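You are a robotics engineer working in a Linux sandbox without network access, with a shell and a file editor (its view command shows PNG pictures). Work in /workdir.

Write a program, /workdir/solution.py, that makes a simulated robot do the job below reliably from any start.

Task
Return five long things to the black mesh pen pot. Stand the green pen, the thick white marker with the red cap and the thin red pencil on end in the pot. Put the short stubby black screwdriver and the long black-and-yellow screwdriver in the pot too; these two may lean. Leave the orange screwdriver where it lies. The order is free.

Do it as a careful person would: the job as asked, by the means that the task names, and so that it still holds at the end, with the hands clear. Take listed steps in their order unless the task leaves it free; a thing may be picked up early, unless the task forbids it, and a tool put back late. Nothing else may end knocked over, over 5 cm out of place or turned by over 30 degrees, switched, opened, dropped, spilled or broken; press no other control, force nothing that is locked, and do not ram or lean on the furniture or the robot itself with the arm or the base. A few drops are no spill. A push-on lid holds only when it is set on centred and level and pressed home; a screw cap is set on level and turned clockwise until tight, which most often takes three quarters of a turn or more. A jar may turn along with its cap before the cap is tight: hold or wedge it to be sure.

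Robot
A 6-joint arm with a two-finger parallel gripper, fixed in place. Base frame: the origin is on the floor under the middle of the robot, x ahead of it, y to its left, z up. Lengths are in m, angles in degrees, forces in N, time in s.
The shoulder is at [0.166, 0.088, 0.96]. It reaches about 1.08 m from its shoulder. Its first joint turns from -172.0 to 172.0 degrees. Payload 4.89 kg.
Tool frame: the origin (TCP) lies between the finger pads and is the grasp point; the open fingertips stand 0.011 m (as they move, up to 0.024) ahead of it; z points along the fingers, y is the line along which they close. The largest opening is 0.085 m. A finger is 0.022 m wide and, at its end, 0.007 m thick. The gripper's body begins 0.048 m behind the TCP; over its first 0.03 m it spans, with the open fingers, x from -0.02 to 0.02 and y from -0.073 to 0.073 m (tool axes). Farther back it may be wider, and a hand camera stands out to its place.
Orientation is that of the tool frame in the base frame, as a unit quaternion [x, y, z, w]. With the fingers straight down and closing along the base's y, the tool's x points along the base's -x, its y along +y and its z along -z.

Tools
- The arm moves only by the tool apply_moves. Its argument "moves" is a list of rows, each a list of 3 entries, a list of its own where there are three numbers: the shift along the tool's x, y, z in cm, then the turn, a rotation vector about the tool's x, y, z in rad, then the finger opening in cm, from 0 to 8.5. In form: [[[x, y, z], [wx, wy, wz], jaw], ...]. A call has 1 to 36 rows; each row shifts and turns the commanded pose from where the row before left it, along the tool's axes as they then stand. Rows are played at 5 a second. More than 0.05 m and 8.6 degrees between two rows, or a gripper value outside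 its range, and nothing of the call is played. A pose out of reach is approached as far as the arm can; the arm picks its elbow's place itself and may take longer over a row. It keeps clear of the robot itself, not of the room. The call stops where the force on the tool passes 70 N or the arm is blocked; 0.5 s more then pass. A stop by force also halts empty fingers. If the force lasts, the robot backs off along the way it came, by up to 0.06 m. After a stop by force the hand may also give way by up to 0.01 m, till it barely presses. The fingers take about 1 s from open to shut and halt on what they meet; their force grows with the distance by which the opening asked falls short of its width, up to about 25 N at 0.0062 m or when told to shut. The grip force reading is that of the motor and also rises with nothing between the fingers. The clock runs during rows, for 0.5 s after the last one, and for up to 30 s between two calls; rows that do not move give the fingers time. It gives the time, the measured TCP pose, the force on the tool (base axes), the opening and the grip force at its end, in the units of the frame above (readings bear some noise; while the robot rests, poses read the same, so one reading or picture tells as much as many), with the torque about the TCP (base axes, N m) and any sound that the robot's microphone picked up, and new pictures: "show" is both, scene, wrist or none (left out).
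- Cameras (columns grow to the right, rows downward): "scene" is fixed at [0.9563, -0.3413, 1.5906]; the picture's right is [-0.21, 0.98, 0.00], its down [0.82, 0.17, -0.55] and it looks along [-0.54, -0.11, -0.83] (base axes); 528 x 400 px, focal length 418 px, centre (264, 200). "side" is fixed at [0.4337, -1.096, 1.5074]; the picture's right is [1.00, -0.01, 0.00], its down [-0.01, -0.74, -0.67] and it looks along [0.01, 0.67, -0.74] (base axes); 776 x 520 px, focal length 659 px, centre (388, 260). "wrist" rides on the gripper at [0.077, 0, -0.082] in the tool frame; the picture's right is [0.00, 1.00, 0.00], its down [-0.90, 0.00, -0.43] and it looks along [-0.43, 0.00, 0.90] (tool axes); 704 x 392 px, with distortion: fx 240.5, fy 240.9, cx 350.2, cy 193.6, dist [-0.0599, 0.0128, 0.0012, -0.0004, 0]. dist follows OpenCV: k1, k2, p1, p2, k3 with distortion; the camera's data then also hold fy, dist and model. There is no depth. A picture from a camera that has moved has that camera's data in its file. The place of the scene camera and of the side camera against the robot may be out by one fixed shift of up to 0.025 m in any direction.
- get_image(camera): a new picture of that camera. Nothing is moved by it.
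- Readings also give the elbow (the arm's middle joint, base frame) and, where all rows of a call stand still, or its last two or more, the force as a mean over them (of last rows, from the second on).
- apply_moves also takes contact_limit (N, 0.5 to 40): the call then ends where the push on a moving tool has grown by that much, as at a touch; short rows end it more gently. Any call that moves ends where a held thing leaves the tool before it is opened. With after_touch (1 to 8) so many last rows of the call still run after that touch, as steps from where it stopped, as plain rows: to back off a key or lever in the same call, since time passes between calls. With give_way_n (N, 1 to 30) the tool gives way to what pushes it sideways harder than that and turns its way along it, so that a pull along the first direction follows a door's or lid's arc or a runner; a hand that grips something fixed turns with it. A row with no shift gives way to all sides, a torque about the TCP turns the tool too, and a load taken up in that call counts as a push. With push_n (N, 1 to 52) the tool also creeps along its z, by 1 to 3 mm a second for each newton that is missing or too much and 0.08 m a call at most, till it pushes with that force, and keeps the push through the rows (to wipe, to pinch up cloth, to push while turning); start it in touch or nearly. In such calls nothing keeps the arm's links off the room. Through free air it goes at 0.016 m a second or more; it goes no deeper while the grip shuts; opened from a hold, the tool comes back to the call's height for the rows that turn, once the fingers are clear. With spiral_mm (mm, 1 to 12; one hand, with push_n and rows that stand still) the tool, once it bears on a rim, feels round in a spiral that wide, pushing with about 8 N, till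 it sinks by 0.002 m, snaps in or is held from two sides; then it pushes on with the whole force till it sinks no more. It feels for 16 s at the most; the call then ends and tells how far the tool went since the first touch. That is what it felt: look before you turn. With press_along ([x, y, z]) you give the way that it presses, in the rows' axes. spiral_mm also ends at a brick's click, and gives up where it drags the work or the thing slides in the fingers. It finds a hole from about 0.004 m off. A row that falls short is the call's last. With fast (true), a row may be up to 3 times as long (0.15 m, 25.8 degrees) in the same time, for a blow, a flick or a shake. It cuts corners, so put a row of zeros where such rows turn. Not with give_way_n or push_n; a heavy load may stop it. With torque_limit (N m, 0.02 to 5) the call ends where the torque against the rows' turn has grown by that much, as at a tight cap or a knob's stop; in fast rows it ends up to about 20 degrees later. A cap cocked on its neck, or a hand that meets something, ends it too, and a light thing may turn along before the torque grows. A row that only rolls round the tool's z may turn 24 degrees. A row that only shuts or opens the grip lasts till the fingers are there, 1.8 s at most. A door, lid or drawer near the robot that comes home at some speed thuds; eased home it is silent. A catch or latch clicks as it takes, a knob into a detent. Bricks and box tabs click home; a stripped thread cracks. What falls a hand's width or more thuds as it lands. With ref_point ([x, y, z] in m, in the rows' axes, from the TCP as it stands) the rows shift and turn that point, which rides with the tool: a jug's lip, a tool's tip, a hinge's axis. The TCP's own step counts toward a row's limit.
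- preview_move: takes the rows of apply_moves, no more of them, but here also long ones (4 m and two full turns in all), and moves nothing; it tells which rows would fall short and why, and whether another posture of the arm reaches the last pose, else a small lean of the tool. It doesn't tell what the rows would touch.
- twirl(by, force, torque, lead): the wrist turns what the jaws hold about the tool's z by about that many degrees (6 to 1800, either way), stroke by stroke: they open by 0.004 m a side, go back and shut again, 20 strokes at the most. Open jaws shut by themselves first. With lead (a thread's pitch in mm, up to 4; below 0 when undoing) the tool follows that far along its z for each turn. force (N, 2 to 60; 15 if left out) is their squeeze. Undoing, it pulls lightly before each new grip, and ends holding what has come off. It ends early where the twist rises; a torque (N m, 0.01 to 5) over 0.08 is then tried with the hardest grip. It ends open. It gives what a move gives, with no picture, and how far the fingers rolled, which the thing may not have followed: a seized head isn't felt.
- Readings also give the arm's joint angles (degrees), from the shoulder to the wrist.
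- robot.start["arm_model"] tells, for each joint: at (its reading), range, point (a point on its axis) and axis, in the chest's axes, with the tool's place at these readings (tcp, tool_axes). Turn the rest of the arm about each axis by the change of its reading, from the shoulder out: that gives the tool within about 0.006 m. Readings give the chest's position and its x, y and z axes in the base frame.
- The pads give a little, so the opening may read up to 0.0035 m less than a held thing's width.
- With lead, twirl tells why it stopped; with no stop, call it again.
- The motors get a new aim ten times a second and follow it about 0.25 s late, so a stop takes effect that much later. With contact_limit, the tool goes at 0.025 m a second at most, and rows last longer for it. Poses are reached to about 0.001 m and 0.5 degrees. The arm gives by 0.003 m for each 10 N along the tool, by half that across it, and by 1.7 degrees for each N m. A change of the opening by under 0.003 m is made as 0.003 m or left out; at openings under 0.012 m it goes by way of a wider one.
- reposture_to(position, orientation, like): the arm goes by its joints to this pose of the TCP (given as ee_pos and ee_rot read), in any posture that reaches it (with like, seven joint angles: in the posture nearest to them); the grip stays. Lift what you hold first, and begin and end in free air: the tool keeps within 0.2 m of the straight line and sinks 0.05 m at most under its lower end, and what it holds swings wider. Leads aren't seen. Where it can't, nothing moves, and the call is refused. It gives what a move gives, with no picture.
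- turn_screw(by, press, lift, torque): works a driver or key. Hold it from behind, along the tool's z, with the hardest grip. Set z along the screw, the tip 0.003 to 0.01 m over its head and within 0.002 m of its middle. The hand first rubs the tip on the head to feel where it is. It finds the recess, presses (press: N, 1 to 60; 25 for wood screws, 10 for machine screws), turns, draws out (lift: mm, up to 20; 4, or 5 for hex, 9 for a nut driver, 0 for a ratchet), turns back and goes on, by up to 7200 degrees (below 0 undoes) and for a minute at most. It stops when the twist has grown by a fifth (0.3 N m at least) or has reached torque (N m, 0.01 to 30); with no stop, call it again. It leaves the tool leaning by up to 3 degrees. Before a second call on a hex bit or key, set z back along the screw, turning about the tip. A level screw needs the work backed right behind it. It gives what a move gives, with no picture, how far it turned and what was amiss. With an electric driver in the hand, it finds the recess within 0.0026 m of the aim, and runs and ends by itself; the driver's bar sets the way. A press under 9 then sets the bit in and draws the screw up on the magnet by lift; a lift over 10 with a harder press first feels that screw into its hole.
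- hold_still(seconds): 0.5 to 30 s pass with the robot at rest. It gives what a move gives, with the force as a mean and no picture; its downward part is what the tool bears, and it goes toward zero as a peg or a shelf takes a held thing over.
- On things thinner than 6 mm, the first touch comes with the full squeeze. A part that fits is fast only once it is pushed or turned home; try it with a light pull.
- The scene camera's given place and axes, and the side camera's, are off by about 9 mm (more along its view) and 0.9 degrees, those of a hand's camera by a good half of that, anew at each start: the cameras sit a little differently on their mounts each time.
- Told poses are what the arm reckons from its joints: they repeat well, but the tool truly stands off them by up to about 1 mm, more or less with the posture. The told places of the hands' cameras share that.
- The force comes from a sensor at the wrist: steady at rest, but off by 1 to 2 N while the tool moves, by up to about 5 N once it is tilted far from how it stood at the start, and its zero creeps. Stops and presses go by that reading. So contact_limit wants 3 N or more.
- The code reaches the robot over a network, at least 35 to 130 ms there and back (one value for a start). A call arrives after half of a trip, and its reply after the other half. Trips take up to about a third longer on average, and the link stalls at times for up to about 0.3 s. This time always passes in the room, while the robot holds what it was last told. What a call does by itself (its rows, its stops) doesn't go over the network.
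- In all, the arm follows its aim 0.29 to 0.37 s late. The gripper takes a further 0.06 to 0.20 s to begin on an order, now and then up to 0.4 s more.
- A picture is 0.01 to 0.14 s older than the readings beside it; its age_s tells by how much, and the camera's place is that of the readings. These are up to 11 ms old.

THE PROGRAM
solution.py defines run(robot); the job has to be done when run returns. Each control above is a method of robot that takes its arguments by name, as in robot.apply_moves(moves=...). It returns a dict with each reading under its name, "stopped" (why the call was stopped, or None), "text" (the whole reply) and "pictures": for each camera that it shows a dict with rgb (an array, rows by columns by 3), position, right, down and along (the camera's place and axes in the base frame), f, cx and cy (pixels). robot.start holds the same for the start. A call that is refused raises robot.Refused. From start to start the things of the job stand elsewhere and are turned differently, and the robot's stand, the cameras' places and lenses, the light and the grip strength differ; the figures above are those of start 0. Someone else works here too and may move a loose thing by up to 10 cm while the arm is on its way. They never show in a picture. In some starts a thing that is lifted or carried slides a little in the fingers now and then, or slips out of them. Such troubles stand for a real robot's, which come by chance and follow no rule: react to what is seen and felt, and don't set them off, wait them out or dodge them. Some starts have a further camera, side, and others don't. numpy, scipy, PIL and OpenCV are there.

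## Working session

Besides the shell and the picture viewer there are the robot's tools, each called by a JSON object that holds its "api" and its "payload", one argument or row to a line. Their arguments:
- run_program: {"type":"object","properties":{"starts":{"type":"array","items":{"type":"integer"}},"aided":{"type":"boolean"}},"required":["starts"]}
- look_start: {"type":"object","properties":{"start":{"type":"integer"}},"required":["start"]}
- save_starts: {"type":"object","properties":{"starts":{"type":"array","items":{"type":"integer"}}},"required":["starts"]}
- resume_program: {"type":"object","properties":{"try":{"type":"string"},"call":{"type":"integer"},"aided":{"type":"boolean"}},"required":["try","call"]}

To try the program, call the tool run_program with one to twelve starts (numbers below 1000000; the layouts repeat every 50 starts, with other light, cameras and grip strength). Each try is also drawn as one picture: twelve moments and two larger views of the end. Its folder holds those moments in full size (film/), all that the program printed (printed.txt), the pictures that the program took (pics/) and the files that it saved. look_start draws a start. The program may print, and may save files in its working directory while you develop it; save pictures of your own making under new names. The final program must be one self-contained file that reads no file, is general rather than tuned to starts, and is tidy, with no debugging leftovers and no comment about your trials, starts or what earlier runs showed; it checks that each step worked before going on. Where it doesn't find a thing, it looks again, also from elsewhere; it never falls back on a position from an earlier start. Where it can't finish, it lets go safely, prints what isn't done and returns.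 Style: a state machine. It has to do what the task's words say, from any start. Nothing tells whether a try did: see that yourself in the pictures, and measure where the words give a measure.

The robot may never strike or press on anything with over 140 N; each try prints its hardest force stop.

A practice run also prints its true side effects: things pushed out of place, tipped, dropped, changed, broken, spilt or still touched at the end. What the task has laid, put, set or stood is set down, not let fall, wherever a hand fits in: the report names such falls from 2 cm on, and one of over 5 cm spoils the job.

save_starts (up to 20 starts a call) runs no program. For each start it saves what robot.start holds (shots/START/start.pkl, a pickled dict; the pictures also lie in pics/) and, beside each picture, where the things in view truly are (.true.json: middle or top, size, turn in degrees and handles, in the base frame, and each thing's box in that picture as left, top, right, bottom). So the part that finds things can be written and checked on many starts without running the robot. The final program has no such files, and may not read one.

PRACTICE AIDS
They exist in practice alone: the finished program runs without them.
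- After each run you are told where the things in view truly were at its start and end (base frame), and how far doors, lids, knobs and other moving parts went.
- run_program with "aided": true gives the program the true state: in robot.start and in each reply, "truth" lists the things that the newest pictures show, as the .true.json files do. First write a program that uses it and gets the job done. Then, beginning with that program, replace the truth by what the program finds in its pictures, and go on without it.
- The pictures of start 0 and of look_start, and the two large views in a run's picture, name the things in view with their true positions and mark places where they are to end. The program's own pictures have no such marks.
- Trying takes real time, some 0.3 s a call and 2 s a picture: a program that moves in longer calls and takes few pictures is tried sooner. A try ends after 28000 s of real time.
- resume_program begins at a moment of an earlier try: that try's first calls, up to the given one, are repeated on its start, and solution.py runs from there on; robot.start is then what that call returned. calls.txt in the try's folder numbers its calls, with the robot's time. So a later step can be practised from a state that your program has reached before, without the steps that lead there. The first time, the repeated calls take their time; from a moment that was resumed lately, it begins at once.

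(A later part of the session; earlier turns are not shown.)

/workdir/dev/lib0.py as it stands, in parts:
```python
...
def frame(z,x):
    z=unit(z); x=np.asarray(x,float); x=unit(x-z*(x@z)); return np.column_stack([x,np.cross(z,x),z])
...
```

{"api": "run_program", "payload": {
  "starts": [0],
  "aided": true
}}

```text
start 0: the program ran to its end; ended at 43 s after 37 calls; force stops 0; side effects: none; picture: runs/003_start0/film.png
truly, at the start (base frame, m): pen middle [0.711, -0.509, 0.755], turned 96.0 degrees; pen pot middle [0.484, -0.654, 0.799], turned 58.0 degrees; marker pen middle [0.728, -0.41, 0.759], turned 4.0 degrees; pencil middle [0.613, -0.593, 0.754], turned 117.0 degrees; stubby screwdriver middle [0.417, -0.391, 0.766], turned 125.0 degrees; flat screwdriver middle [0.335, -0.665, 0.765], turned -100.0 degrees
truly, at the end (base frame, m): pen middle [0.711, -0.509, 0.755], turned 96.0 degrees; pen pot middle [0.484, -0.654, 0.799], turned 58.0 degrees; marker pen middle [0.728, -0.41, 0.759], turned 4.0 degrees; pencil middle [0.613, -0.593, 0.754], turned 117.0 degrees; stubby screwdriver middle [0.417, -0.391, 0.766], turned 125.0 degrees; flat screwdriver middle [0.335, -0.665, 0.765], turned -100.0 degrees; memory card middle [0.698, -0.728, 0.751], turned -140.0 degrees; blue backup stick middle [0.637, -0.825, 0.754], turned -70.0 degrees; parts scale middle [0.19, -0.77, 0.759], turned 180.0 degrees; memory card middle [0.704, -0.778, 0.751], turned 162.0 degrees; orange rescue stick middle [0.627, -0.872, 0.754], turned -105.0 degrees; parts scale tare button middle [0.135, -0.684, 0.769], slid to -0.0 (shut 0.0, open 0.002); spare drive middle [0.7, -0.838, 0.751], turned -156.0 degrees; cross screwdriver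 middle [0.388, -0.985, 0.765], turned -94.0 degrees; white data plug at the switch middle [0.565, -0.976, 0.765], turned -180.0 degrees; pliers middle [0.251, -0.952, 0.758], turned 168.0 degrees
truly, parts that move: parts scale tare button slides from 0 (shut) to 2 (open) mm: -0 at the start, -0 to -0 on the way, -0 at the end; down arrow key slides from 0 (shut) to 2 (open) mm: -0 at the start, -0 to -0 on the way, -0 at the end; right arrow key slides from 0 (shut) to 2 (open) mm: -0 at the start, -0 to -0 on the way, -0 at the end; up arrow key slides from 0 (shut) to 2 (open) mm: -0 at the start, -0 to -0 on the way, -0 at the end; right Shift key slides from 0 (shut) to 2 (open) mm: -0 at the start, -0 to -0 on the way, -0 at the end; Enter key slides from 0 (shut) to 2 (open) mm: -0 at the start, -0 to -0 on the way, -0 at the end; left arrow key slides from 0 (shut) to 2 (open) mm: -0 at the start, -0 to -0 on the way, -0 at the end; Alt Gr key slides from 0 (shut) to 2 (open) mm: -0 at the start, -0 to -0 on the way, -0 at the end
, 114.8, 90.1, -72.3]
elbow: [0.153, -0.2669, 1.2769]
joints allow a turn about the tool's z of: [240.0, -100.0]
chest position: [0.0002, -0.0001, 0.9599]
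chest axes: [[1.0, 0.0, 0.0], [0.0, 1.0, 0.0001], [0.0, -0.0001, 1.0]]
pencil time: 17.0
ee_pos: [0.6904, -0.5929, 0.8068]
ee_rot: [0.0, 1.0, -0.002, -0.003]
contact_force: [0.1, -0.2, 0.7]
moment: [0.04, -0.01, 0.01]
finger_gap: 0.0851
gripper_force: 0.1
joint angles: [-52.0, 62.8, 0.0, 42.8, 105.5, 90.4, -52.0]
elbow: [0.298, -0.2941, 1.1539]
joints allow a turn about the tool's z of: [220.0, -120.0]
chest position: [0.0002, -0.0, 0.9599]
chest axes: [[1.0, 0.0, 0.0], [0.0, 1.0, 0.0], [0.0, 0.0, 1.0]]
pen time: 21.8
ee_pos: [0.7877, -0.5086, 0.8083]
ee_rot: [0.0, 1.0, 0.004, 0.001]
contact_force: [-0.1, -0.2, 0.5]
moment: [0.04, -0.01, 0.02]
finger_gap: 0.0851
gripper_force: 0.0
joint angles: [-43.7, 67.6, 0.0, 32.9, 100.2, 89.6, -43.7]
elbow: [0.349, -0.2669, 1.1219]
joints allow a turn about the tool's z of: [210.0, -130.0]
chest position: [0.0002, -0.0, 0.9599]
chest axes: [[1.0, 0.0, 0.0], [0.0, 1.0, 0.0], [0.0, 0.0, 1.0]]
marker pen time: 26.5
ee_pos: [0.8044, -0.4101, 0.8117]
ee_rot: [0.0, 1.0, 0.0, -0.004]
contact_force: [0.3, -0.3, 0.1]
moment: [0.03, 0.04, 0.01]
finger_gap: 0.0851
gripper_force: 0.2
joint angles: [-37.9, 59.8, 0.0, 47.9, 107.4, 90.2, -37.9]
elbow: [0.3539, -0.2199, 1.174]
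joints allow a turn about the tool's z of: [210.0, -130.0]
chest position: [0.0002, -0.0, 0.9599]
chest axes: [[1.0, 0.0, 0.0], [0.0, 1.0, 0.0], [0.0, 0.0, 1.0]]
pen pot time: 33.5
ee_pos: [0.5605, -0.6559, 0.9174]
ee_rot: [0.0, 1.0, 0.001, -0.001]
contact_force: [-0.4, -0.1, 0.5]
moment: [-0.01, -0.03, 0.01]
finger_gap: 0.0851
gripper_force: 0.1
joint angles: [-62.0, 50.7, 0.0, 49.6, 100.1, 90.1, -62.0]
elbow: [0.221, -0.2869, 1.2292]
joints allow a turn about the tool's z of: [230.0, -110.0]
chest position: [0.0002, -0.0, 0.9599]
chest axes: [[1.0, 0.0, 0.0], [0.0, 1.0, 0.0], [0.0, 0.0, 1.0]]
dict_keys(['stopped', 'text', 'taken', 'truth', 'pictures'])
taken
time: 39.4
ee_pos: [0.4503, -0.6499, 0.93]
ee_rot: [-0.001, 0.924, 0.0, 0.383]
contact_force: [0.8, -0.5, 0.8]
mean force: [0.75, -0.43, 0.72]
moment: [0.04, 0.2, 0.11]
finger_gap: 0.0
gripper_force: 18.6
joint angles: [-82.7, 35.6, 0.0, 88.1, 130.9, 45.4, -79.8]
elbow: [0.0981, -0.244, 1.3061]
joints allow a turn about the tool's z of: [250.0, -90.0]
chest position: [0.0002, -0.0, 0.9599]
chest axes: [[1.0, 0.0, 0.0], [0.0, 1.0, 0.0], [0.0, 0.0, 1.0]]
```

```bash
cd /workdir; ls runs/003_start0 runs/003_start0/*/; head -c 2500 runs/003_start0/printed.txt; cat runs/003_start0/calls.txt | head -20; python3 -c "
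import pickle,cv2,numpy as np,glob
L=pickle.load(open(glob.glob('runs/003_start0/**/log.pkl',recursive=True)[0],'rb'))
ims=[l['pic']['rgb'][:,:,::-1] for l in L[:6]]
out=np.vstack([np.hstack(ims[i:i+2]) for i in (0,2,4)])
cv2.imwrite('dev/a.png',cv2.resize(out,None,fx=1.4,fy=1.4,interpolation=cv2.INTER_CUBIC))
def pad(i): 
    o=np.zeros((520,776,3),np.uint8); o[:i.shape[0],:i.shape[1]]=i; return o
ims=[pad(l['pic']['rgb'][:,:,::-1]) for l in L[6:]]
cv2.imwrite('dev/b.png',np.vstack([np.hstack(ims[i:i+3]) for i in (0,3,6)]))
"
```

```text
runs/003_start0:
calls.txt
film
film.png
log.pkl
pics
printed.txt
solution.py

runs/003_start0/film/:
00_0s.png
01_7s.png
02_15s.png
03_20s.png
04_27s.png
05_32s.png
06_32s.png
07_37s.png
08_37s.png
09_40s.png
10_43s.png
11_43s.png

runs/003_start0/pics/:
000_scene.json
000_scene.png
000_side.json
000_side.png
000_wrist.json
000_wrist.png
004_wrist.json
004_wrist.png
009_wrist.json
009_wrist.png
014_wrist.json
014_wrist.png
019_wrist.json
019_wrist.png
024_wrist.json
024_wrist.png
029_wrist.json
029_wrist.png
033_wrist.json
033_wrist.png
034_side.json
034_side.png
035_scene.json
035_scene.png
037_wrist.json
037_wrist.png
038_side.json
038_side.png
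039_scene.json
039_scene.png
041_wrist.json
041_wrist.png
042_side.json
042_side.png
043_scene.json
043_scene.png
[{'name': 'pen', 'centre': [0.711, -0.509, 0.755], 'size': [0.142, 0.012, 0.01], 'yaw': 96.0, 'tilt': 0, 'foot_top_z': [0.75, 0.76]}, {'name': 'pen pot', 'centre': [0.484, -0.654, 0.799], 'size': [0.08, 0.08, 0.098], 'yaw': 58.0, 'tilt': 0, 'foot_top_z': [0.75, 0.848]}, {'name': 'marker pen', 'centre': [0.728, -0.41, 0.759], 'size': [0.135, 0.02, 0.018], 'yaw': 4.0, 'tilt': 0, 'foot_top_z': [0.75, 0.768]}, {'name': 'pencil', 'centre': [0.613, -0.593, 0.754], 'size': [0.172, 0.008, 0.008], 'yaw': 117.0, 'tilt': 0, 'foot_top_z': [0.75, 0.758]}, {'name': 'stubby screwdriver', 'centre': [0.417, -0.391, 0.766], 'size': [0.095, 0.036, 0.033], 'yaw': 125.0, 'tilt': 0, 'foot_top_z': [0.75, 0.783], 'handles': [[0.432, -0.412, 0.766]]}, {'name': 'flat screwdriver', 'centre': [0.335, -0.665, 0.765], 'size': [0.214, 0.034, 0.031], 'yaw': -100.0, 'tilt': 0, 'foot_top_z': [0.75, 0.781], 'handles': [[0.345, -0.606, 0.765]]}]
stubby screwdriver time: 4.9
ee_pos: [0.4945, -0.3907, 0.8197]
ee_rot: [0.0, 1.0, 0.0, 0.0]
contact_force: [0.1, -0.3, 0.3]
moment: [0.04, 0.0, 0.02]
finger_gap: 0.0851
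gripper_force: 0.0
joint angles: [-55.3, 26.8, 0.0, 108.2, 135.0, 90.0, -55.3]
elbow: [0.1749, -0.1539, 1.3391]
joints allow a turn about the tool's z of: [230.0, -120.0]
chest position: [0.0002, -0.0, 0.9599]
chest axes: [[1.0, 0.0, 0.0], [0.0, 1.0, 0.0], [0.0, 0.0, 1.0]]
flat screwdriver time: 10.0
ee_pos: [0.4131, -0.6644, 0.8732]
ee_rot: [0.0, 1.0, -0.003, 0.0]
contact_force: [-0.1, -0.3, 0.2]
moment: [0.05, -0.02, 0.04]
finger_gap: 0.0851
gripper_force: 0.0
joint angles: [-72.3, 41.7, 0.0, 72.9, 114.8, 90.1, -72.3]
elbow: [0.153, -0.2669, 1.2769]
joints allow a turn about the tool's z of: [240.0, -100.0]
chest position: [0.0002, -0.0001, 0.9599]
chest axes: [[1.0, 0.0, 0.0], [0.0, 1.0, 0.0001], [0.0, -0.0001, 1.0]]
pencil time: 17.0
ee_pos: [0.6904, -0.5929, 0.8068]
ee_rot: [0.0, 1.0, -0.002, -0.003]
contact_force: [0.1, -0.2, 0.7]
moment: [0.04, -0.01, 0.01]
finger_gap: 0.0851
gripper_force: 0.1
joint angles: [-52.0, 62.8, 0.0, 42.8, 105.5, 90.4, -52.0]
elbow: [0.298, -0.2941, 1.1539]
joints allow a turn about the tool's z of: [220.0, -120.0]
chest position: [0.0002, -0.0, 0.9599]
chest axes: [[1.0, 0.0, 0.0], [0.0, 1.0, 0.0], [0.0, 0.0, 1.0]]
pen time: 21.8
ee_pos: [0.7877, -0.5086, 0.8083]
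ee_rot: [0.0, 1.0, 0.004, 0.001]
contact_force: [-0.1, -0.2, 0.5]
moment: [0.04, -0.01, 0.02]
finger_gap: 0.0851
gripper_force: 0.0
joint angles: [-43.7, 67.6, 0.0, 32.9, 100.2, 89.6, -43.7]1 1.6 s apply_moves
2 3.3 s apply_moves
3 4.9 s apply_moves
4 5.0 s get_image
5 6.5 s apply_moves
6 8.9 s apply_moves
7 10.0 s apply_moves
8 10.1 s get_image
9 11.3 s apply_moves
10 14.5 s apply_moves
11 17.0 s apply_moves
12 17.1 s get_image
13 18.7 s apply_moves
14 20.2 s apply_moves
15 21.8 s apply_moves
16 21.9 s get_image
17 23.6 s apply_moves
18 25.0 s apply_moves
19 26.5 s apply_moves
20 26.6 s get_image
```

View /workdir/dev/a.png

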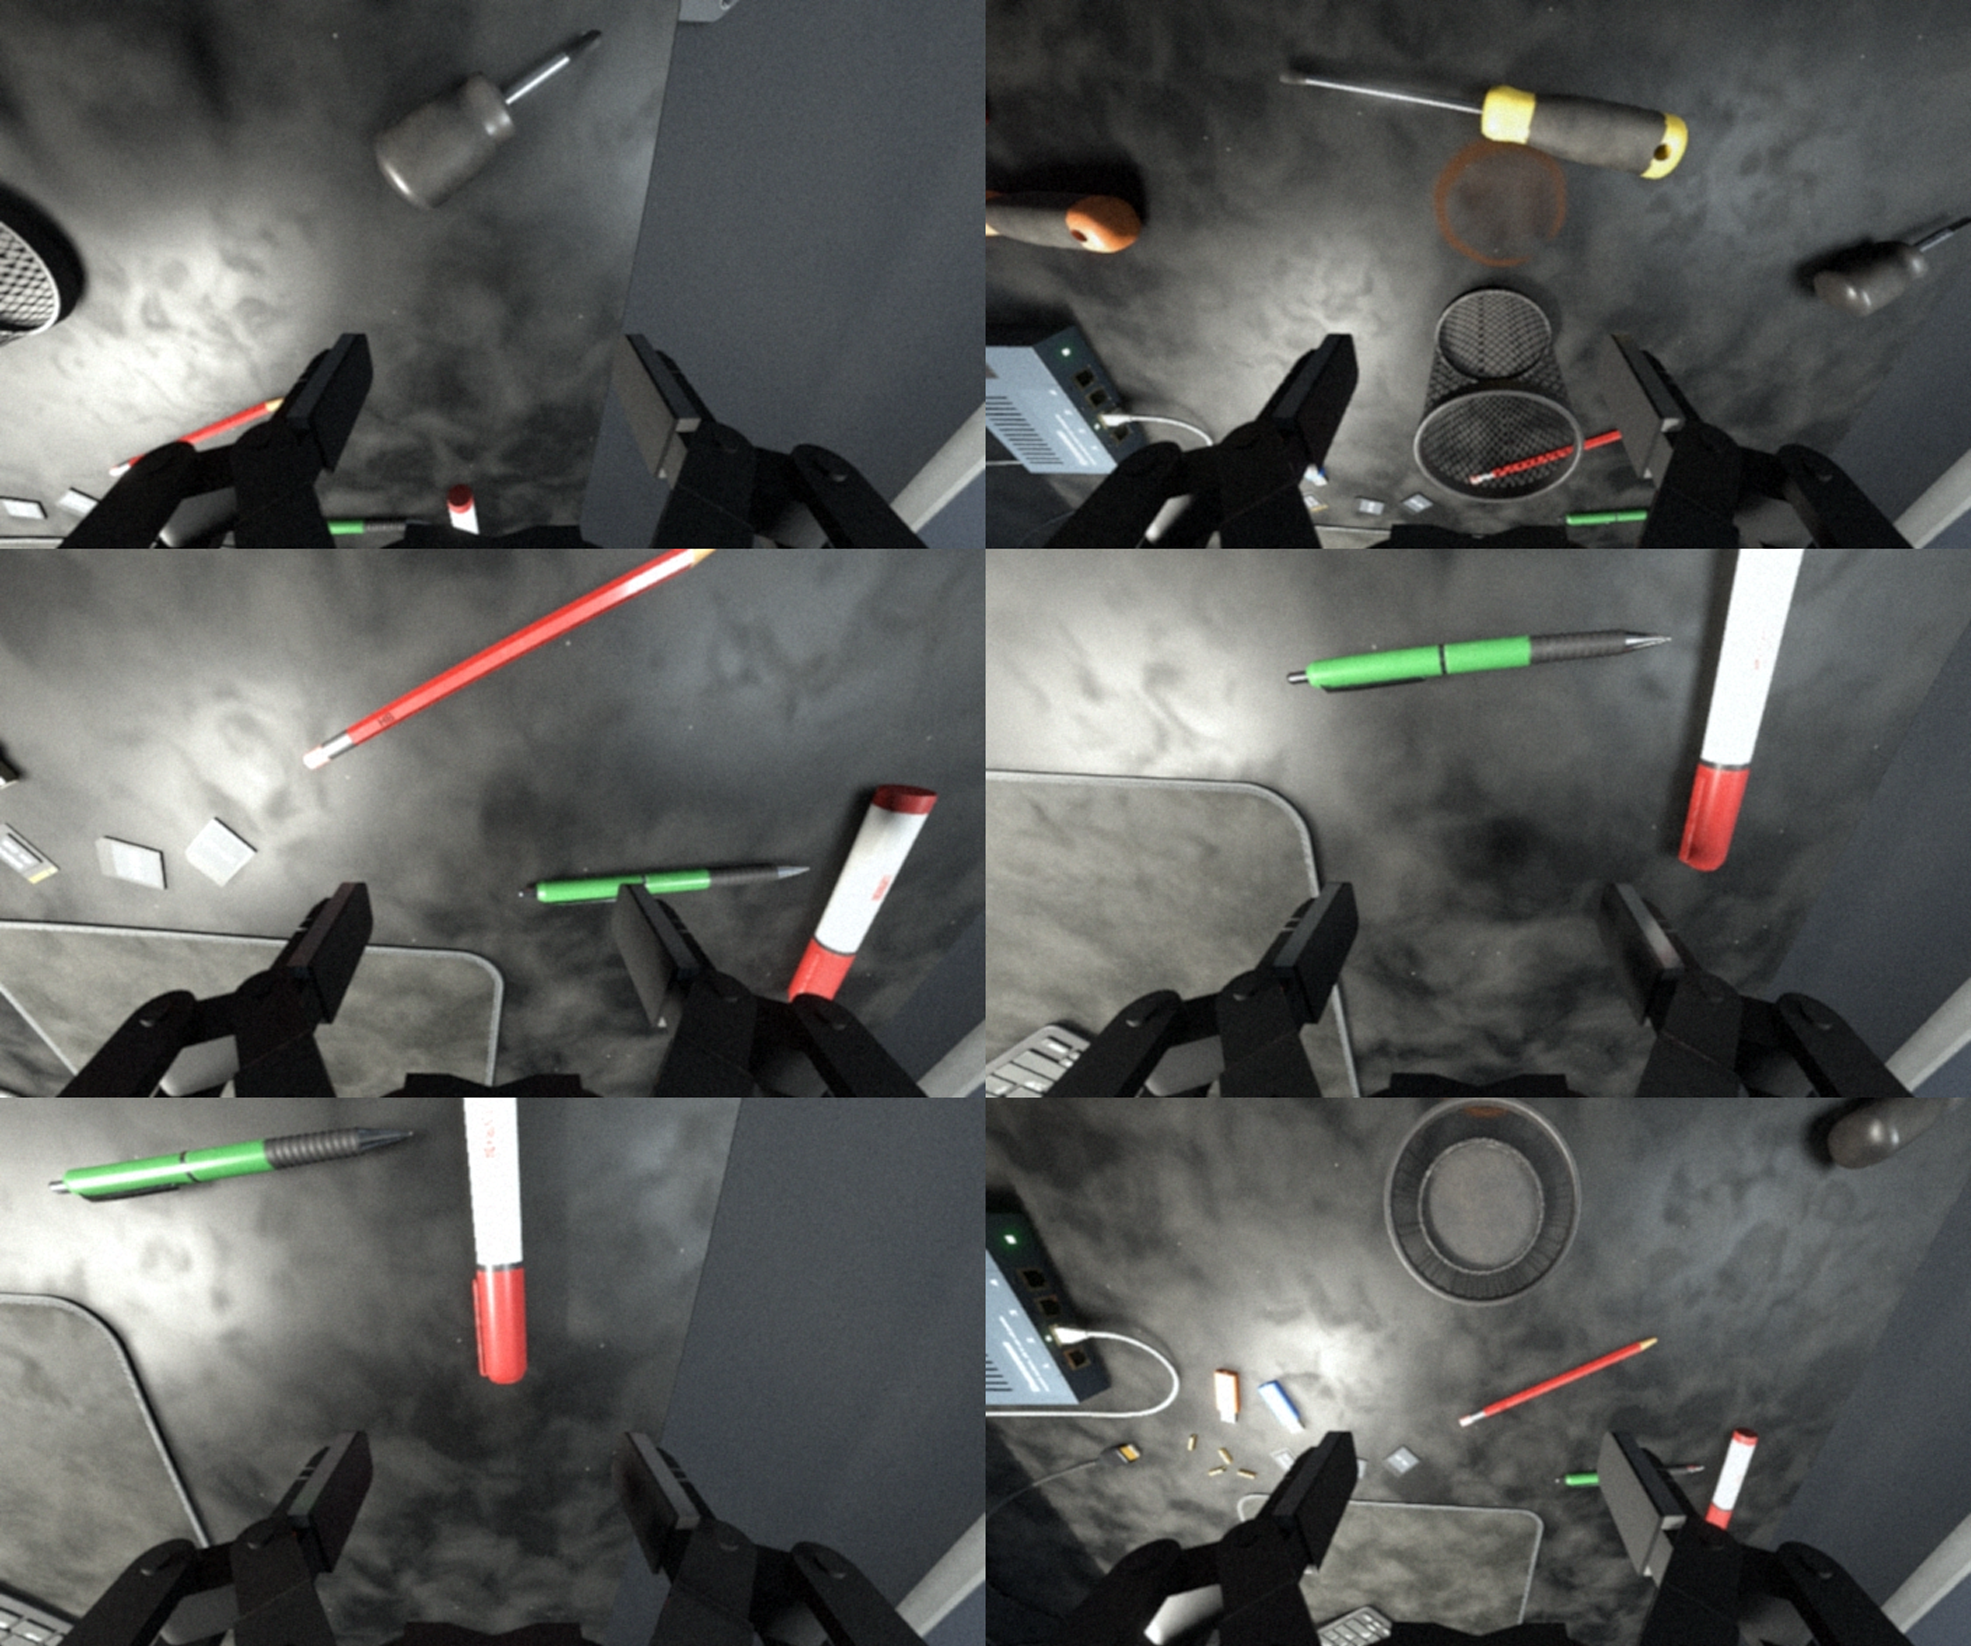

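View /workdir/dev/b.png

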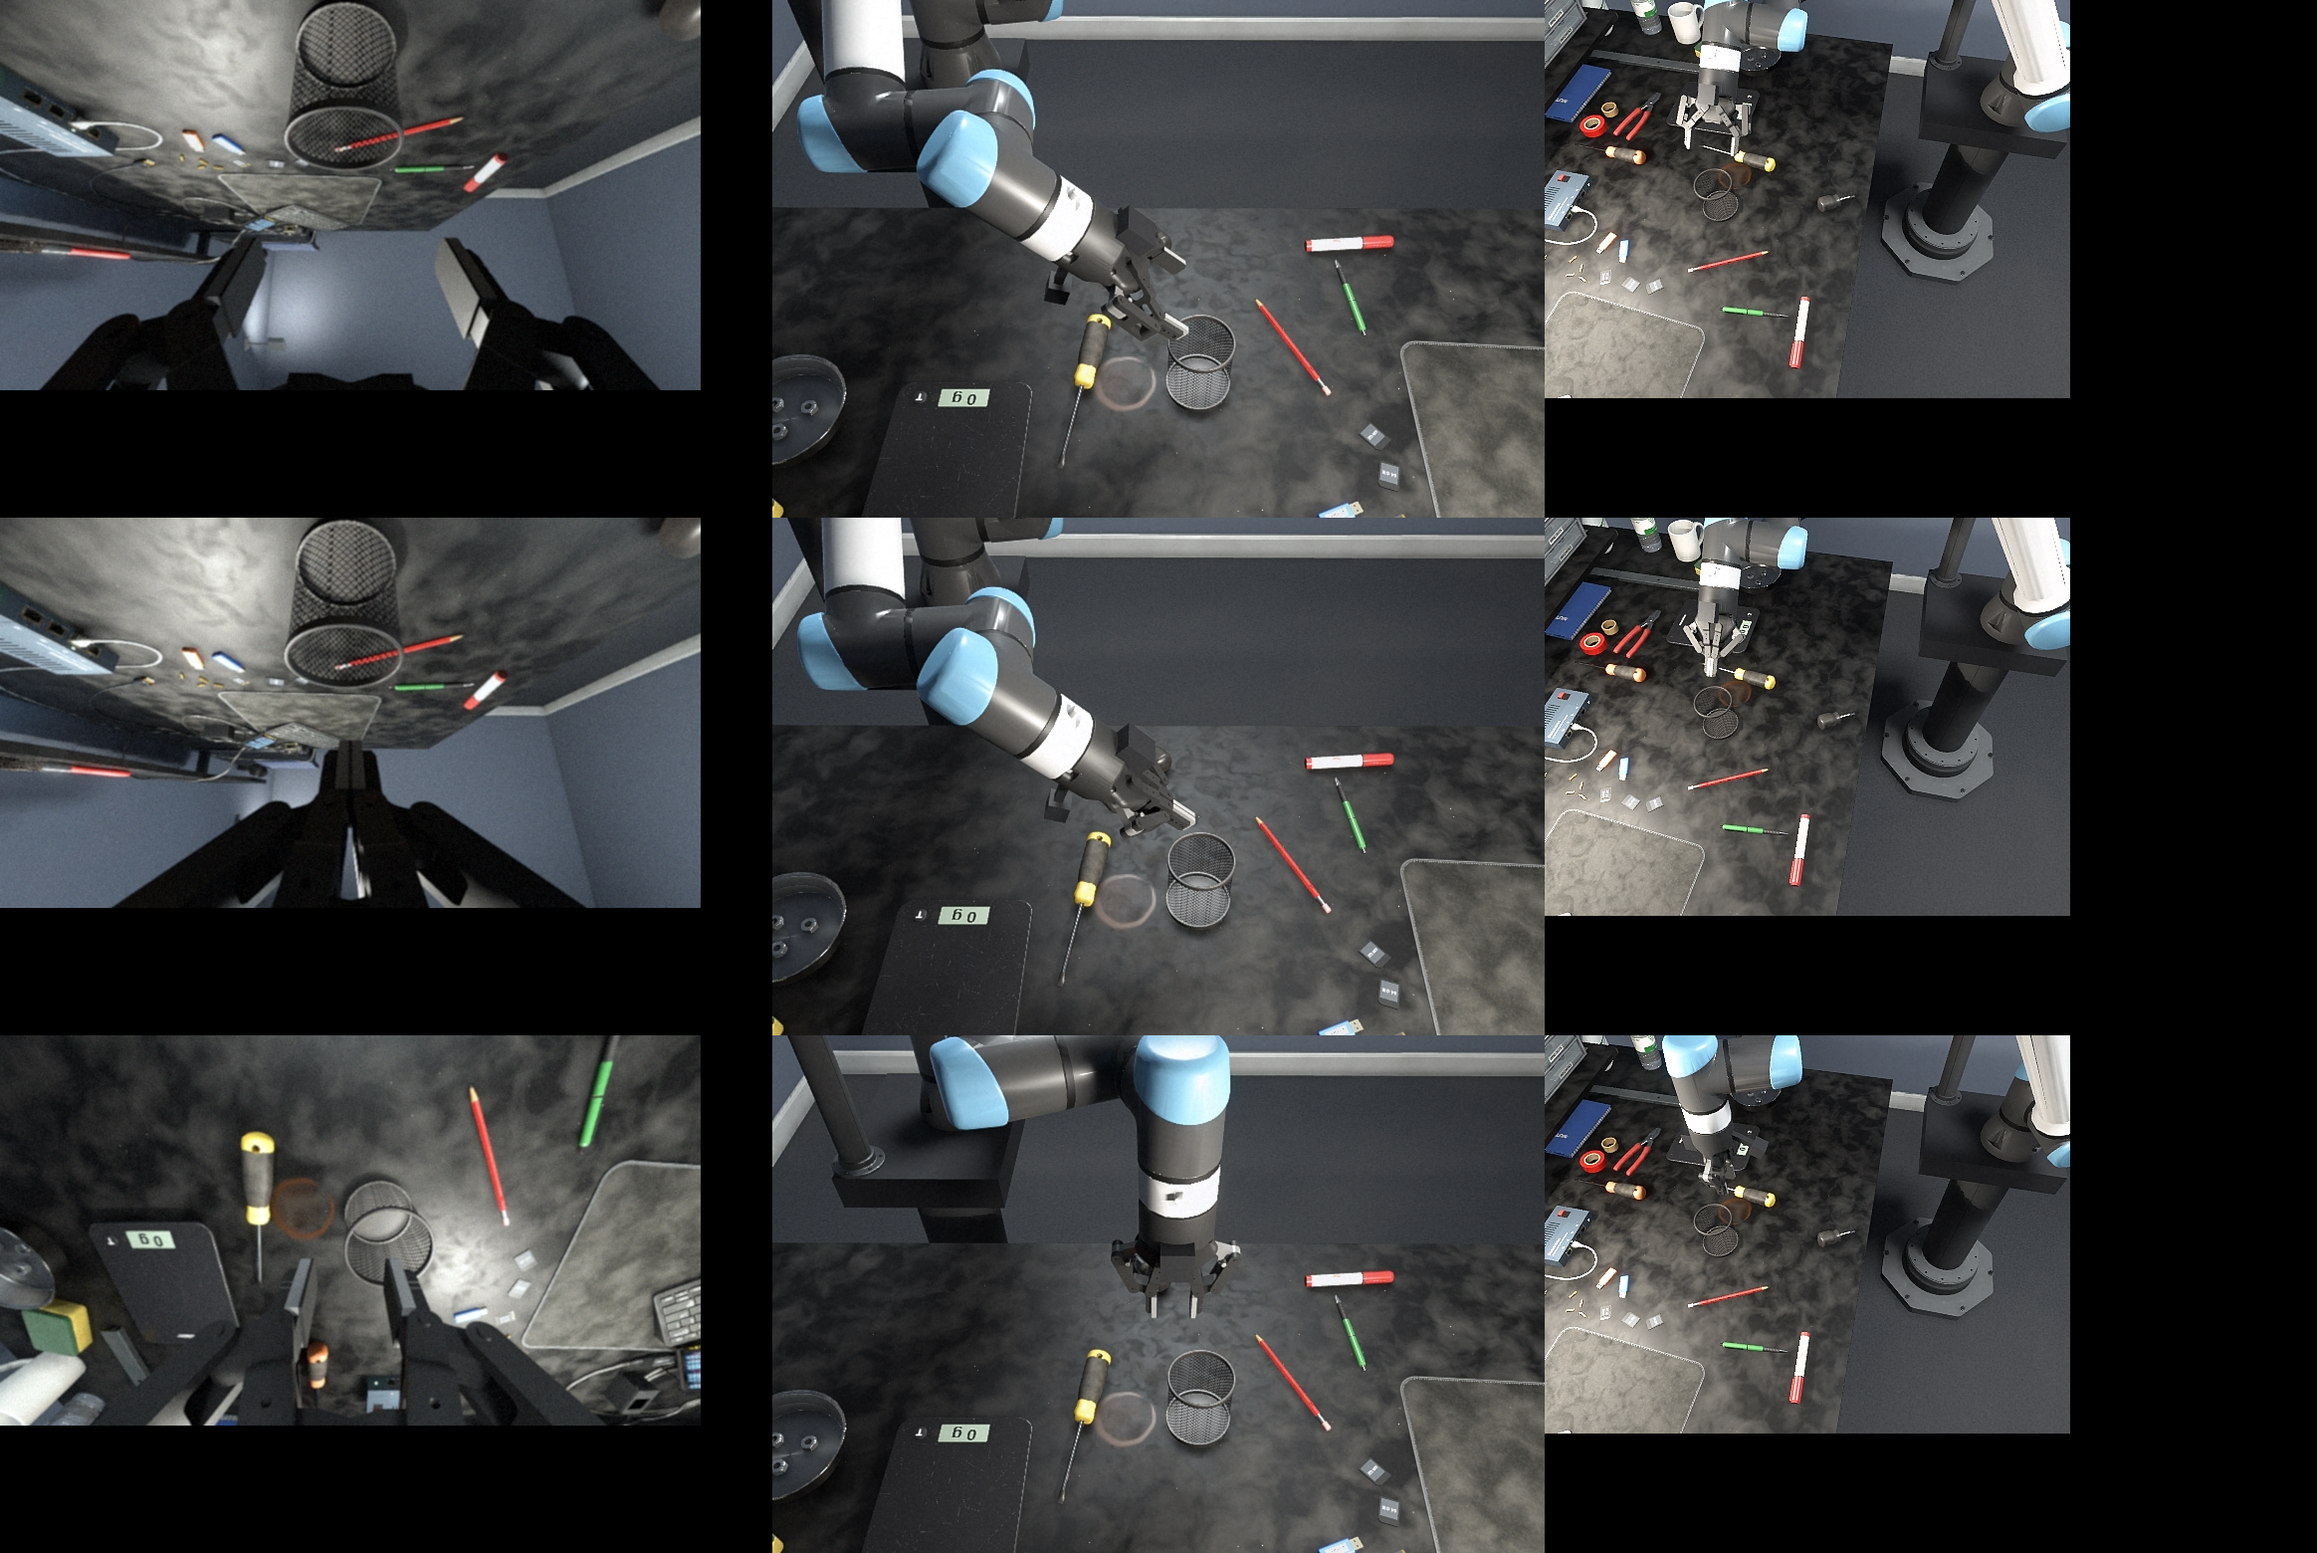

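```bash
cd /workdir; cat > dev/prof.py <<'E'
import pickle,cv2,numpy as np
L=pickle.load(open('runs/003_start0/log.pkl','rb'))
T={t['name']:t for l in L for t in l['truth']}
def proj(c,P):
    d=P-c['position']; z=d@c['along']; x=d@c['right']/z; y=d@c['down']/z
    k1,k2,p1,p2,k3=c['dist']; r2=x*x+y*y; g=1+k1*r2+k2*r2*r2
    return np.stack([c['f']*(x*g+2*p1*x*y+p2*(r2+2*x*x))+c['cx'],c['fy']*(y*g+p1*(r2+2*y*y)+2*p2*x*y)+c['cy']],-1).astype(np.float32)
outs=[]
for n,i in [('stubby screwdriver',0),('flat screwdriver',1),('pencil',5),('pen',3),('marker pen',2),('marker pen',4)]:
    t=T[n]; a=np.radians(t['yaw']); u=np.array([np.cos(a),np.sin(a),0]); v=np.array([u[1],-u[0],0])
    s,w=np.meshgrid(np.arange(-120,120,1/6),np.arange(-25,25,1/6))
    P=np.array(t['centre'])+(s[...,None]*u+w[...,None]*v)/1000
    im=cv2.remap(L[i]['pic']['rgb'][:,:,::-1].copy(),proj(L[i]['pic'],P),None,cv2.INTER_CUBIC)
    for k in range(-120,120,10):
        x=(k+120)*6; cv2.line(im,(x,0),(x,12),(0,255,255),1); cv2.putText(im,str(k),(x-10,26),0,0.4,(0,255,255),1)
    for k in range(-20,21,10): cv2.line(im,(0,(k+25)*6),(12,(k+25)*6),(0,255,255),1)
    outs.append(im[:] if i<2 else np.vstack([im[:30],im[70:230]]))
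cv2.imwrite('dev/a.png',np.vstack(outs))
E
python3 dev/prof.py
```

```text
(no output)
```

View /workdir/dev/a.png

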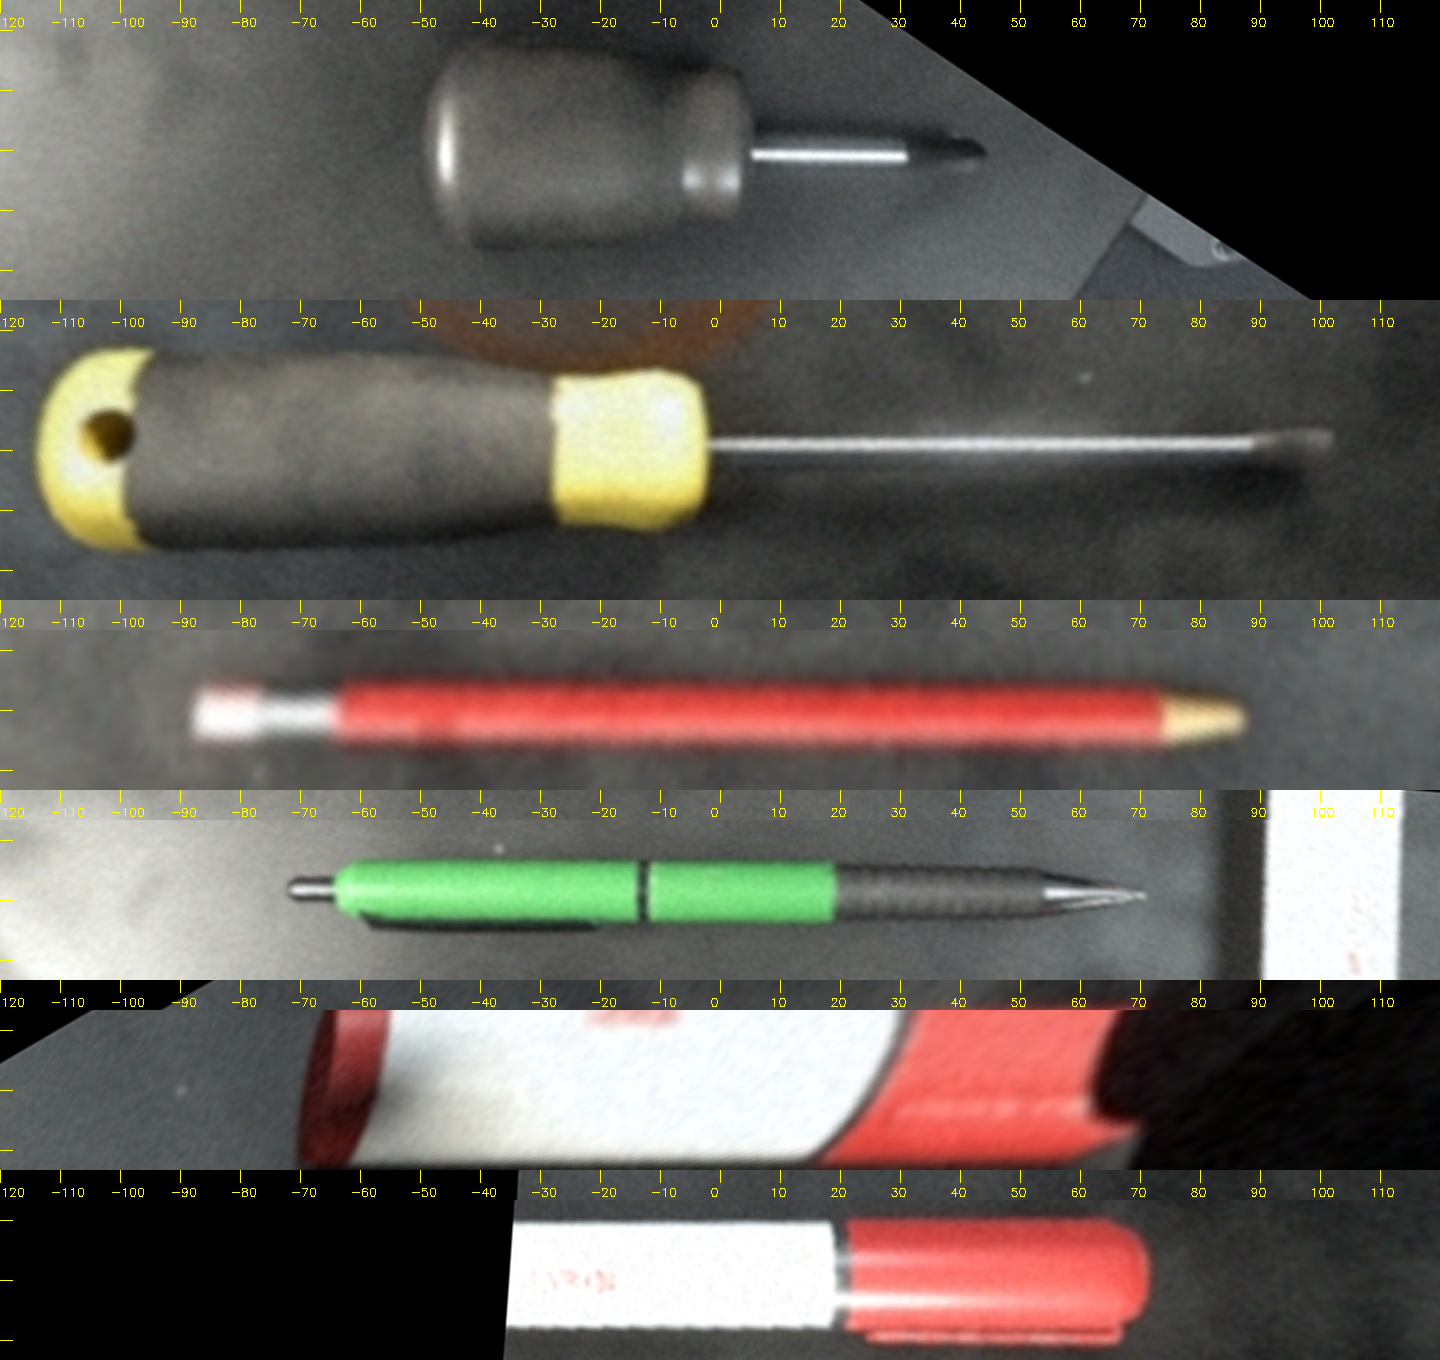

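```bash
cd /workdir; mkdir -p src; cat > src/a_head.py <<'E'
"""Return five long things to the mesh pen pot.

Each thing is taken near one end with the hand tilted along it, swung upright,
lowered into its own part of the pot till it touches the bottom, and let go.
All places come from the cameras: the things are modelled as bodies of
revolution with coloured bands, and the pot as two wire rings.

Lengths are in metres and angles in radians unless a name says otherwise.
"""
import itertools
import math
from dataclasses import dataclass, field

import cv2
import numpy as np
from scipy.optimize import least_squares
from scipy.spatial.transform import Rotation

MM = 0.001
DEG = math.pi / 180
UP = np.array([0.0, 0.0, 1.0])


# ---------------------------------------------------------------- geometry

def unit(v):
    v = np.asarray(v, float)
    return v / np.maximum(np.linalg.norm(v, axis=-1, keepdims=True), 1e-12)


def heading(angle):
    """Level unit vector(s) at this angle from the base's x axis."""
    angle = np.asarray(angle, float)
    return np.stack([np.cos(angle), np.sin(angle), np.zeros_like(angle)], -1)


def bearing(v):
    return math.atan2(v[1], v[0])


def turn(rotvec):
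    return Rotation.from_rotvec(rotvec).as_matrix()


def turn_between(a, b):
    """Rotation vector, in the axes of a, that takes orientation a to b."""
    return Rotation.from_matrix(a.T @ b).as_rotvec()


def axes_from(z, x):
    """Orientation with this z axis and an x axis as near as can be to x."""
    z = unit(z)
    x = unit(x - z * (x @ z))
    return np.column_stack([x, np.cross(z, x), z])


@dataclass
class Pose:
    p: np.ndarray
    R: np.ndarray

    def apply(self, points):
        return np.asarray(points) @ self.R.T + self.p

    def local(self, points):
        return (np.asarray(points) - self.p) @ self.R

    def shifted(self, shift):
        return Pose(self.p + shift, self.R)

    def towards(self, other, share):
        return Pose(self.p + share * (other.p - self.p), self.R @ turn(share * turn_between(self.R, other.R)))

    def apart(self, other):
        return np.linalg.norm(other.p - self.p), np.linalg.norm(turn_between(self.R, other.R))


E
cat > src/d_arm.py <<'E'
# ---------------------------------------------------------------- the arm

FINGER_HALF_WIDTH = 0.011
WIDE_OPEN = 0.085


def fingertip_reach(gap):
    """How far the fingertips stand ahead of the TCP; they move on an arc."""
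    return math.sqrt(0.0575 ** 2 - (gap / 2 - 0.0057) ** 2) - 0.0333


def hand_spheres(gap):
    """Fingers, gripper body and camera as rows of (x, y, z, radius) in the tool frame."""
    tip, half = fingertip_reach(gap), gap / 2
    finger = [(0.007, half + 0.004, tip - back, 0.004) for back in (0.004, 0.011, 0.018, 0.026)]
    finger += [(0.007, half + out, tip - back, 0.0065)
               for out, back in ((0.008, 0.032), (0.016, 0.041), (0.025, 0.051))]
    finger += [(0.012, half + 0.007, tip - 0.047, 0.008), (0.006, half / 2 + 0.041, -0.048, 0.012),
               (0.006, 0.058, -0.068, 0.014), (0.006, 0.05, -0.088, 0.016), (0.008, 0.02, -0.06, 0.014)]
    rows = [(sx * x, sy * y, z, r) for x, y, z, r in finger for sx in (-1, 1) for sy in (-1, 1)]
    rows += [(0, 0, -0.1, 0.042), (0, 0, -0.135, 0.045), (0.08, 0, -0.09, 0.026), (0.055, 0, -0.105, 0.02)]
    return np.array(rows)


class Kinematics:
    """Closed-form model of the six-joint arm, elbow up and wrist unflipped."""

    def __init__(self, start):
        model = start["arm_model"]
        chest = np.array(start["chest position"])
        point = np.array(model["point"]) + chest
        axis = np.array(model["axis"])
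        side = axis[1]

        def across(v, direction):
            return np.linalg.norm(v - direction * (v @ direction))

        self.base = point[0]
        self.shoulder_offset = (point[1] - point[0]) @ side
        self.wrist_offset = (point[5] - point[0]) @ side
        self.upper_arm = across(point[3] - point[1], side)
        self.forearm = across(point[4] - point[3], side)
        self.wrist = across(point[6] - point[5], axis[6])
        self.hand = (np.array(model["tcp"]) + chest - point[5]) @ axis[6]
        self.limits = np.delete(np.array(model["range"]), 2, axis=0) * DEG

    def joints(self, pose):
        """Joint angles for a pose, or None if it is out of reach or near a limit."""
        z = pose.R[:, 2]
        centre = pose.p - self.hand * z - self.base
        radius = math.hypot(centre[0], centre[1])
        if radius < self.wrist_offset + 0.1:
            return None
        q1 = bearing(centre) - math.asin(self.wrist_offset / radius)
        out, side = heading(q1), heading(q1 + math.pi / 2)
        link = unit(np.cross(z, side))
        target = centre - self.wrist * link
        r, h = target @ out, target[2]
        bend = (r * r + h * h - self.upper_arm ** 2 - self.forearm ** 2) / (2 * self.upper_arm * self.forearm)
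        if abs(bend) > 0.985 or abs(z @ side) > 0.94:
            return None
        q3 = math.acos(bend)
        q2 = math.atan2(r, h) - math.atan2(self.forearm * math.sin(q3), self.upper_arm + self.forearm * bend)
        q = np.array([q1, q2, q3, q2 + q3 - math.atan2(-link[2], link @ out), math.acos(z @ side),
                      math.atan2(link @ pose.R[:, 1], -link @ pose.R[:, 0])])
        inside = np.all(q > self.limits[:, 0] + DEG) and np.all(q < self.limits[:, 1] - DEG)
        return q if inside else None

    def forward(self, q):
        """The tool's pose, and the arm's links as rows of (x, y, z, radius)."""
        out, side = heading(q[0]), heading(q[0] + math.pi / 2)
        elbow = self.base + self.upper_arm * (math.sin(q[1]) * out + math.cos(q[1]) * UP)
        wrist = elbow + self.forearm * (math.sin(q[1] + q[2]) * out + math.cos(q[1] + q[2]) * UP)
        pitch = q[1] + q[2] - q[3]
        link = math.cos(pitch) * out - math.sin(pitch) * UP
        z = math.cos(q[4]) * side + math.sin(q[4]) * np.cross(side, link)
        x = -math.cos(q[5]) * link + math.sin(q[5]) * np.cross(z, link)
        knuckle = wrist + self.wrist_offset * side
        centre = knuckle + self.wrist * link
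        balls = [elbow + self.shoulder_offset * side, elbow, (elbow + wrist) / 2, 0.25 * elbow + 0.75 * wrist,
                 wrist - 0.02 * side, wrist + 0.06 * side, knuckle - 0.02 * link, knuckle + 0.05 * link,
                 centre - 0.02 * z, centre + 0.03 * z, centre + 0.07 * z]
        radii = [0.075, 0.075, 0.05, 0.05] + [0.058] * 5 + [0.048] * 2
        return Pose(centre + self.hand * z, axes_from(z, x)), np.column_stack([balls, radii])


class Arm:
    """Plays paths of tool poses on the robot and keeps its latest readings."""

    def __init__(self, robot):
        self.robot = robot
        self.kin = Kinematics(robot.start)
        self.opening = WIDE_OPEN
        self.read(robot.start)

    def read(self, reply):
        self.reply = reply
        self.pose = Pose(np.array(reply["ee_pos"]), Rotation.from_quat(reply["ee_rot"]).as_matrix())
        self.gap = reply["finger_gap"]
        self.q = np.delete(np.array(reply["joint angles"]), 2) * DEG

    def follow(self, path, rest=0, **options):
        """One row for each pose of the path. Returns why the arm was stopped, or None."""
        path = list(path) + [path[-1]] * rest
        for first in range(0, len(path), 36):
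            rows, last = [], self.pose
            for pose in path[first:first + 36]:
                rows.append([(last.local(pose.p) * 100).tolist(), turn_between(last.R, pose.R).tolist(),
                             self.opening * 100])
                last = pose
            self.read(self.robot.apply_moves(moves=rows, **options))
            if self.reply["stopped"]:
                return self.reply["stopped"]
        return None

    def straight(self, goal, step=0.03, twist=6 * DEG, **options):
        distance, angle = self.pose.apart(goal)
        count = max(1, math.ceil(distance / step), math.ceil(angle / twist))
        start = self.pose
        return self.follow([start.towards(goal, (i + 1) / count) for i in range(count)], **options)

    def set_opening(self, opening):
        self.opening = opening
        self.read(self.robot.apply_moves(moves=[[[0, 0, 0], [0, 0, 0], opening * 100]]))


E
cat > dev/kin_test.py <<'E'
exec(open('src/a_head.py').read()+open('src/d_arm.py').read())
import pickle,re
d=pickle.load(open('shots/0/start.pkl','rb')); k=Kinematics(d); print(vars(k))
for p,qt,j in [([0.4503,-0.6499,0.93],[-0.001,0.924,0,0.383],[-82.7,35.6,88.1,130.9,45.4,-79.8]),([0.7877,-0.5086,0.8083],[0,1,0.004,0.001],[-43.7,67.6,32.9,100.2,89.6,-43.7])]:
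    P=Pose(np.array(p),Rotation.from_quat(qt).as_matrix()); q=k.joints(P); print(np.round(q/DEG,1),j); F,_=k.forward(q); print(F.apart(P))
print([round(fingertip_reach(g),4) for g in (0,0.01,0.03,0.05,0.085)])
E
python3 dev/kin_test.py
```

```text
{'base': array([0.0602, 0.    , 0.9599]), 'shoulder_offset': np.float64(0.13799535), 'wrist_offset': np.float64(0.13396617), 'upper_arm': np.float64(0.42500086166953194), 'forearm': np.float64(0.39199338539089584), 'wrist': np.float64(0.09996136845998706), 'hand': np.float64(0.24203589), 'limits': array([[-2.96705973,  2.96705973],
       [-1.65806279,  1.95476876],
       [ 0.03490659,  2.86233997],
       [-1.15191731,  4.76474886],
       [-2.96705973,  2.96705973],
       [-3.05432619,  3.05432619]])}
[-82.7  35.6  88.1 130.9  45.4 -79.8] [-82.7, 35.6, 88.1, 130.9, 45.4, -79.8]
(np.float64(2.0014830212433605e-16), np.float64(2.7859719176549396))
[-43.8  67.6  32.9 100.3  89.6 -43.8] [-43.7, 67.6, 32.9, 100.2, 89.6, -43.7]
(np.float64(2.482534153247273e-16), np.float64(1.5272337029842409))
[0.0239, 0.0242, 0.0234, 0.0209, 0.0109]
```

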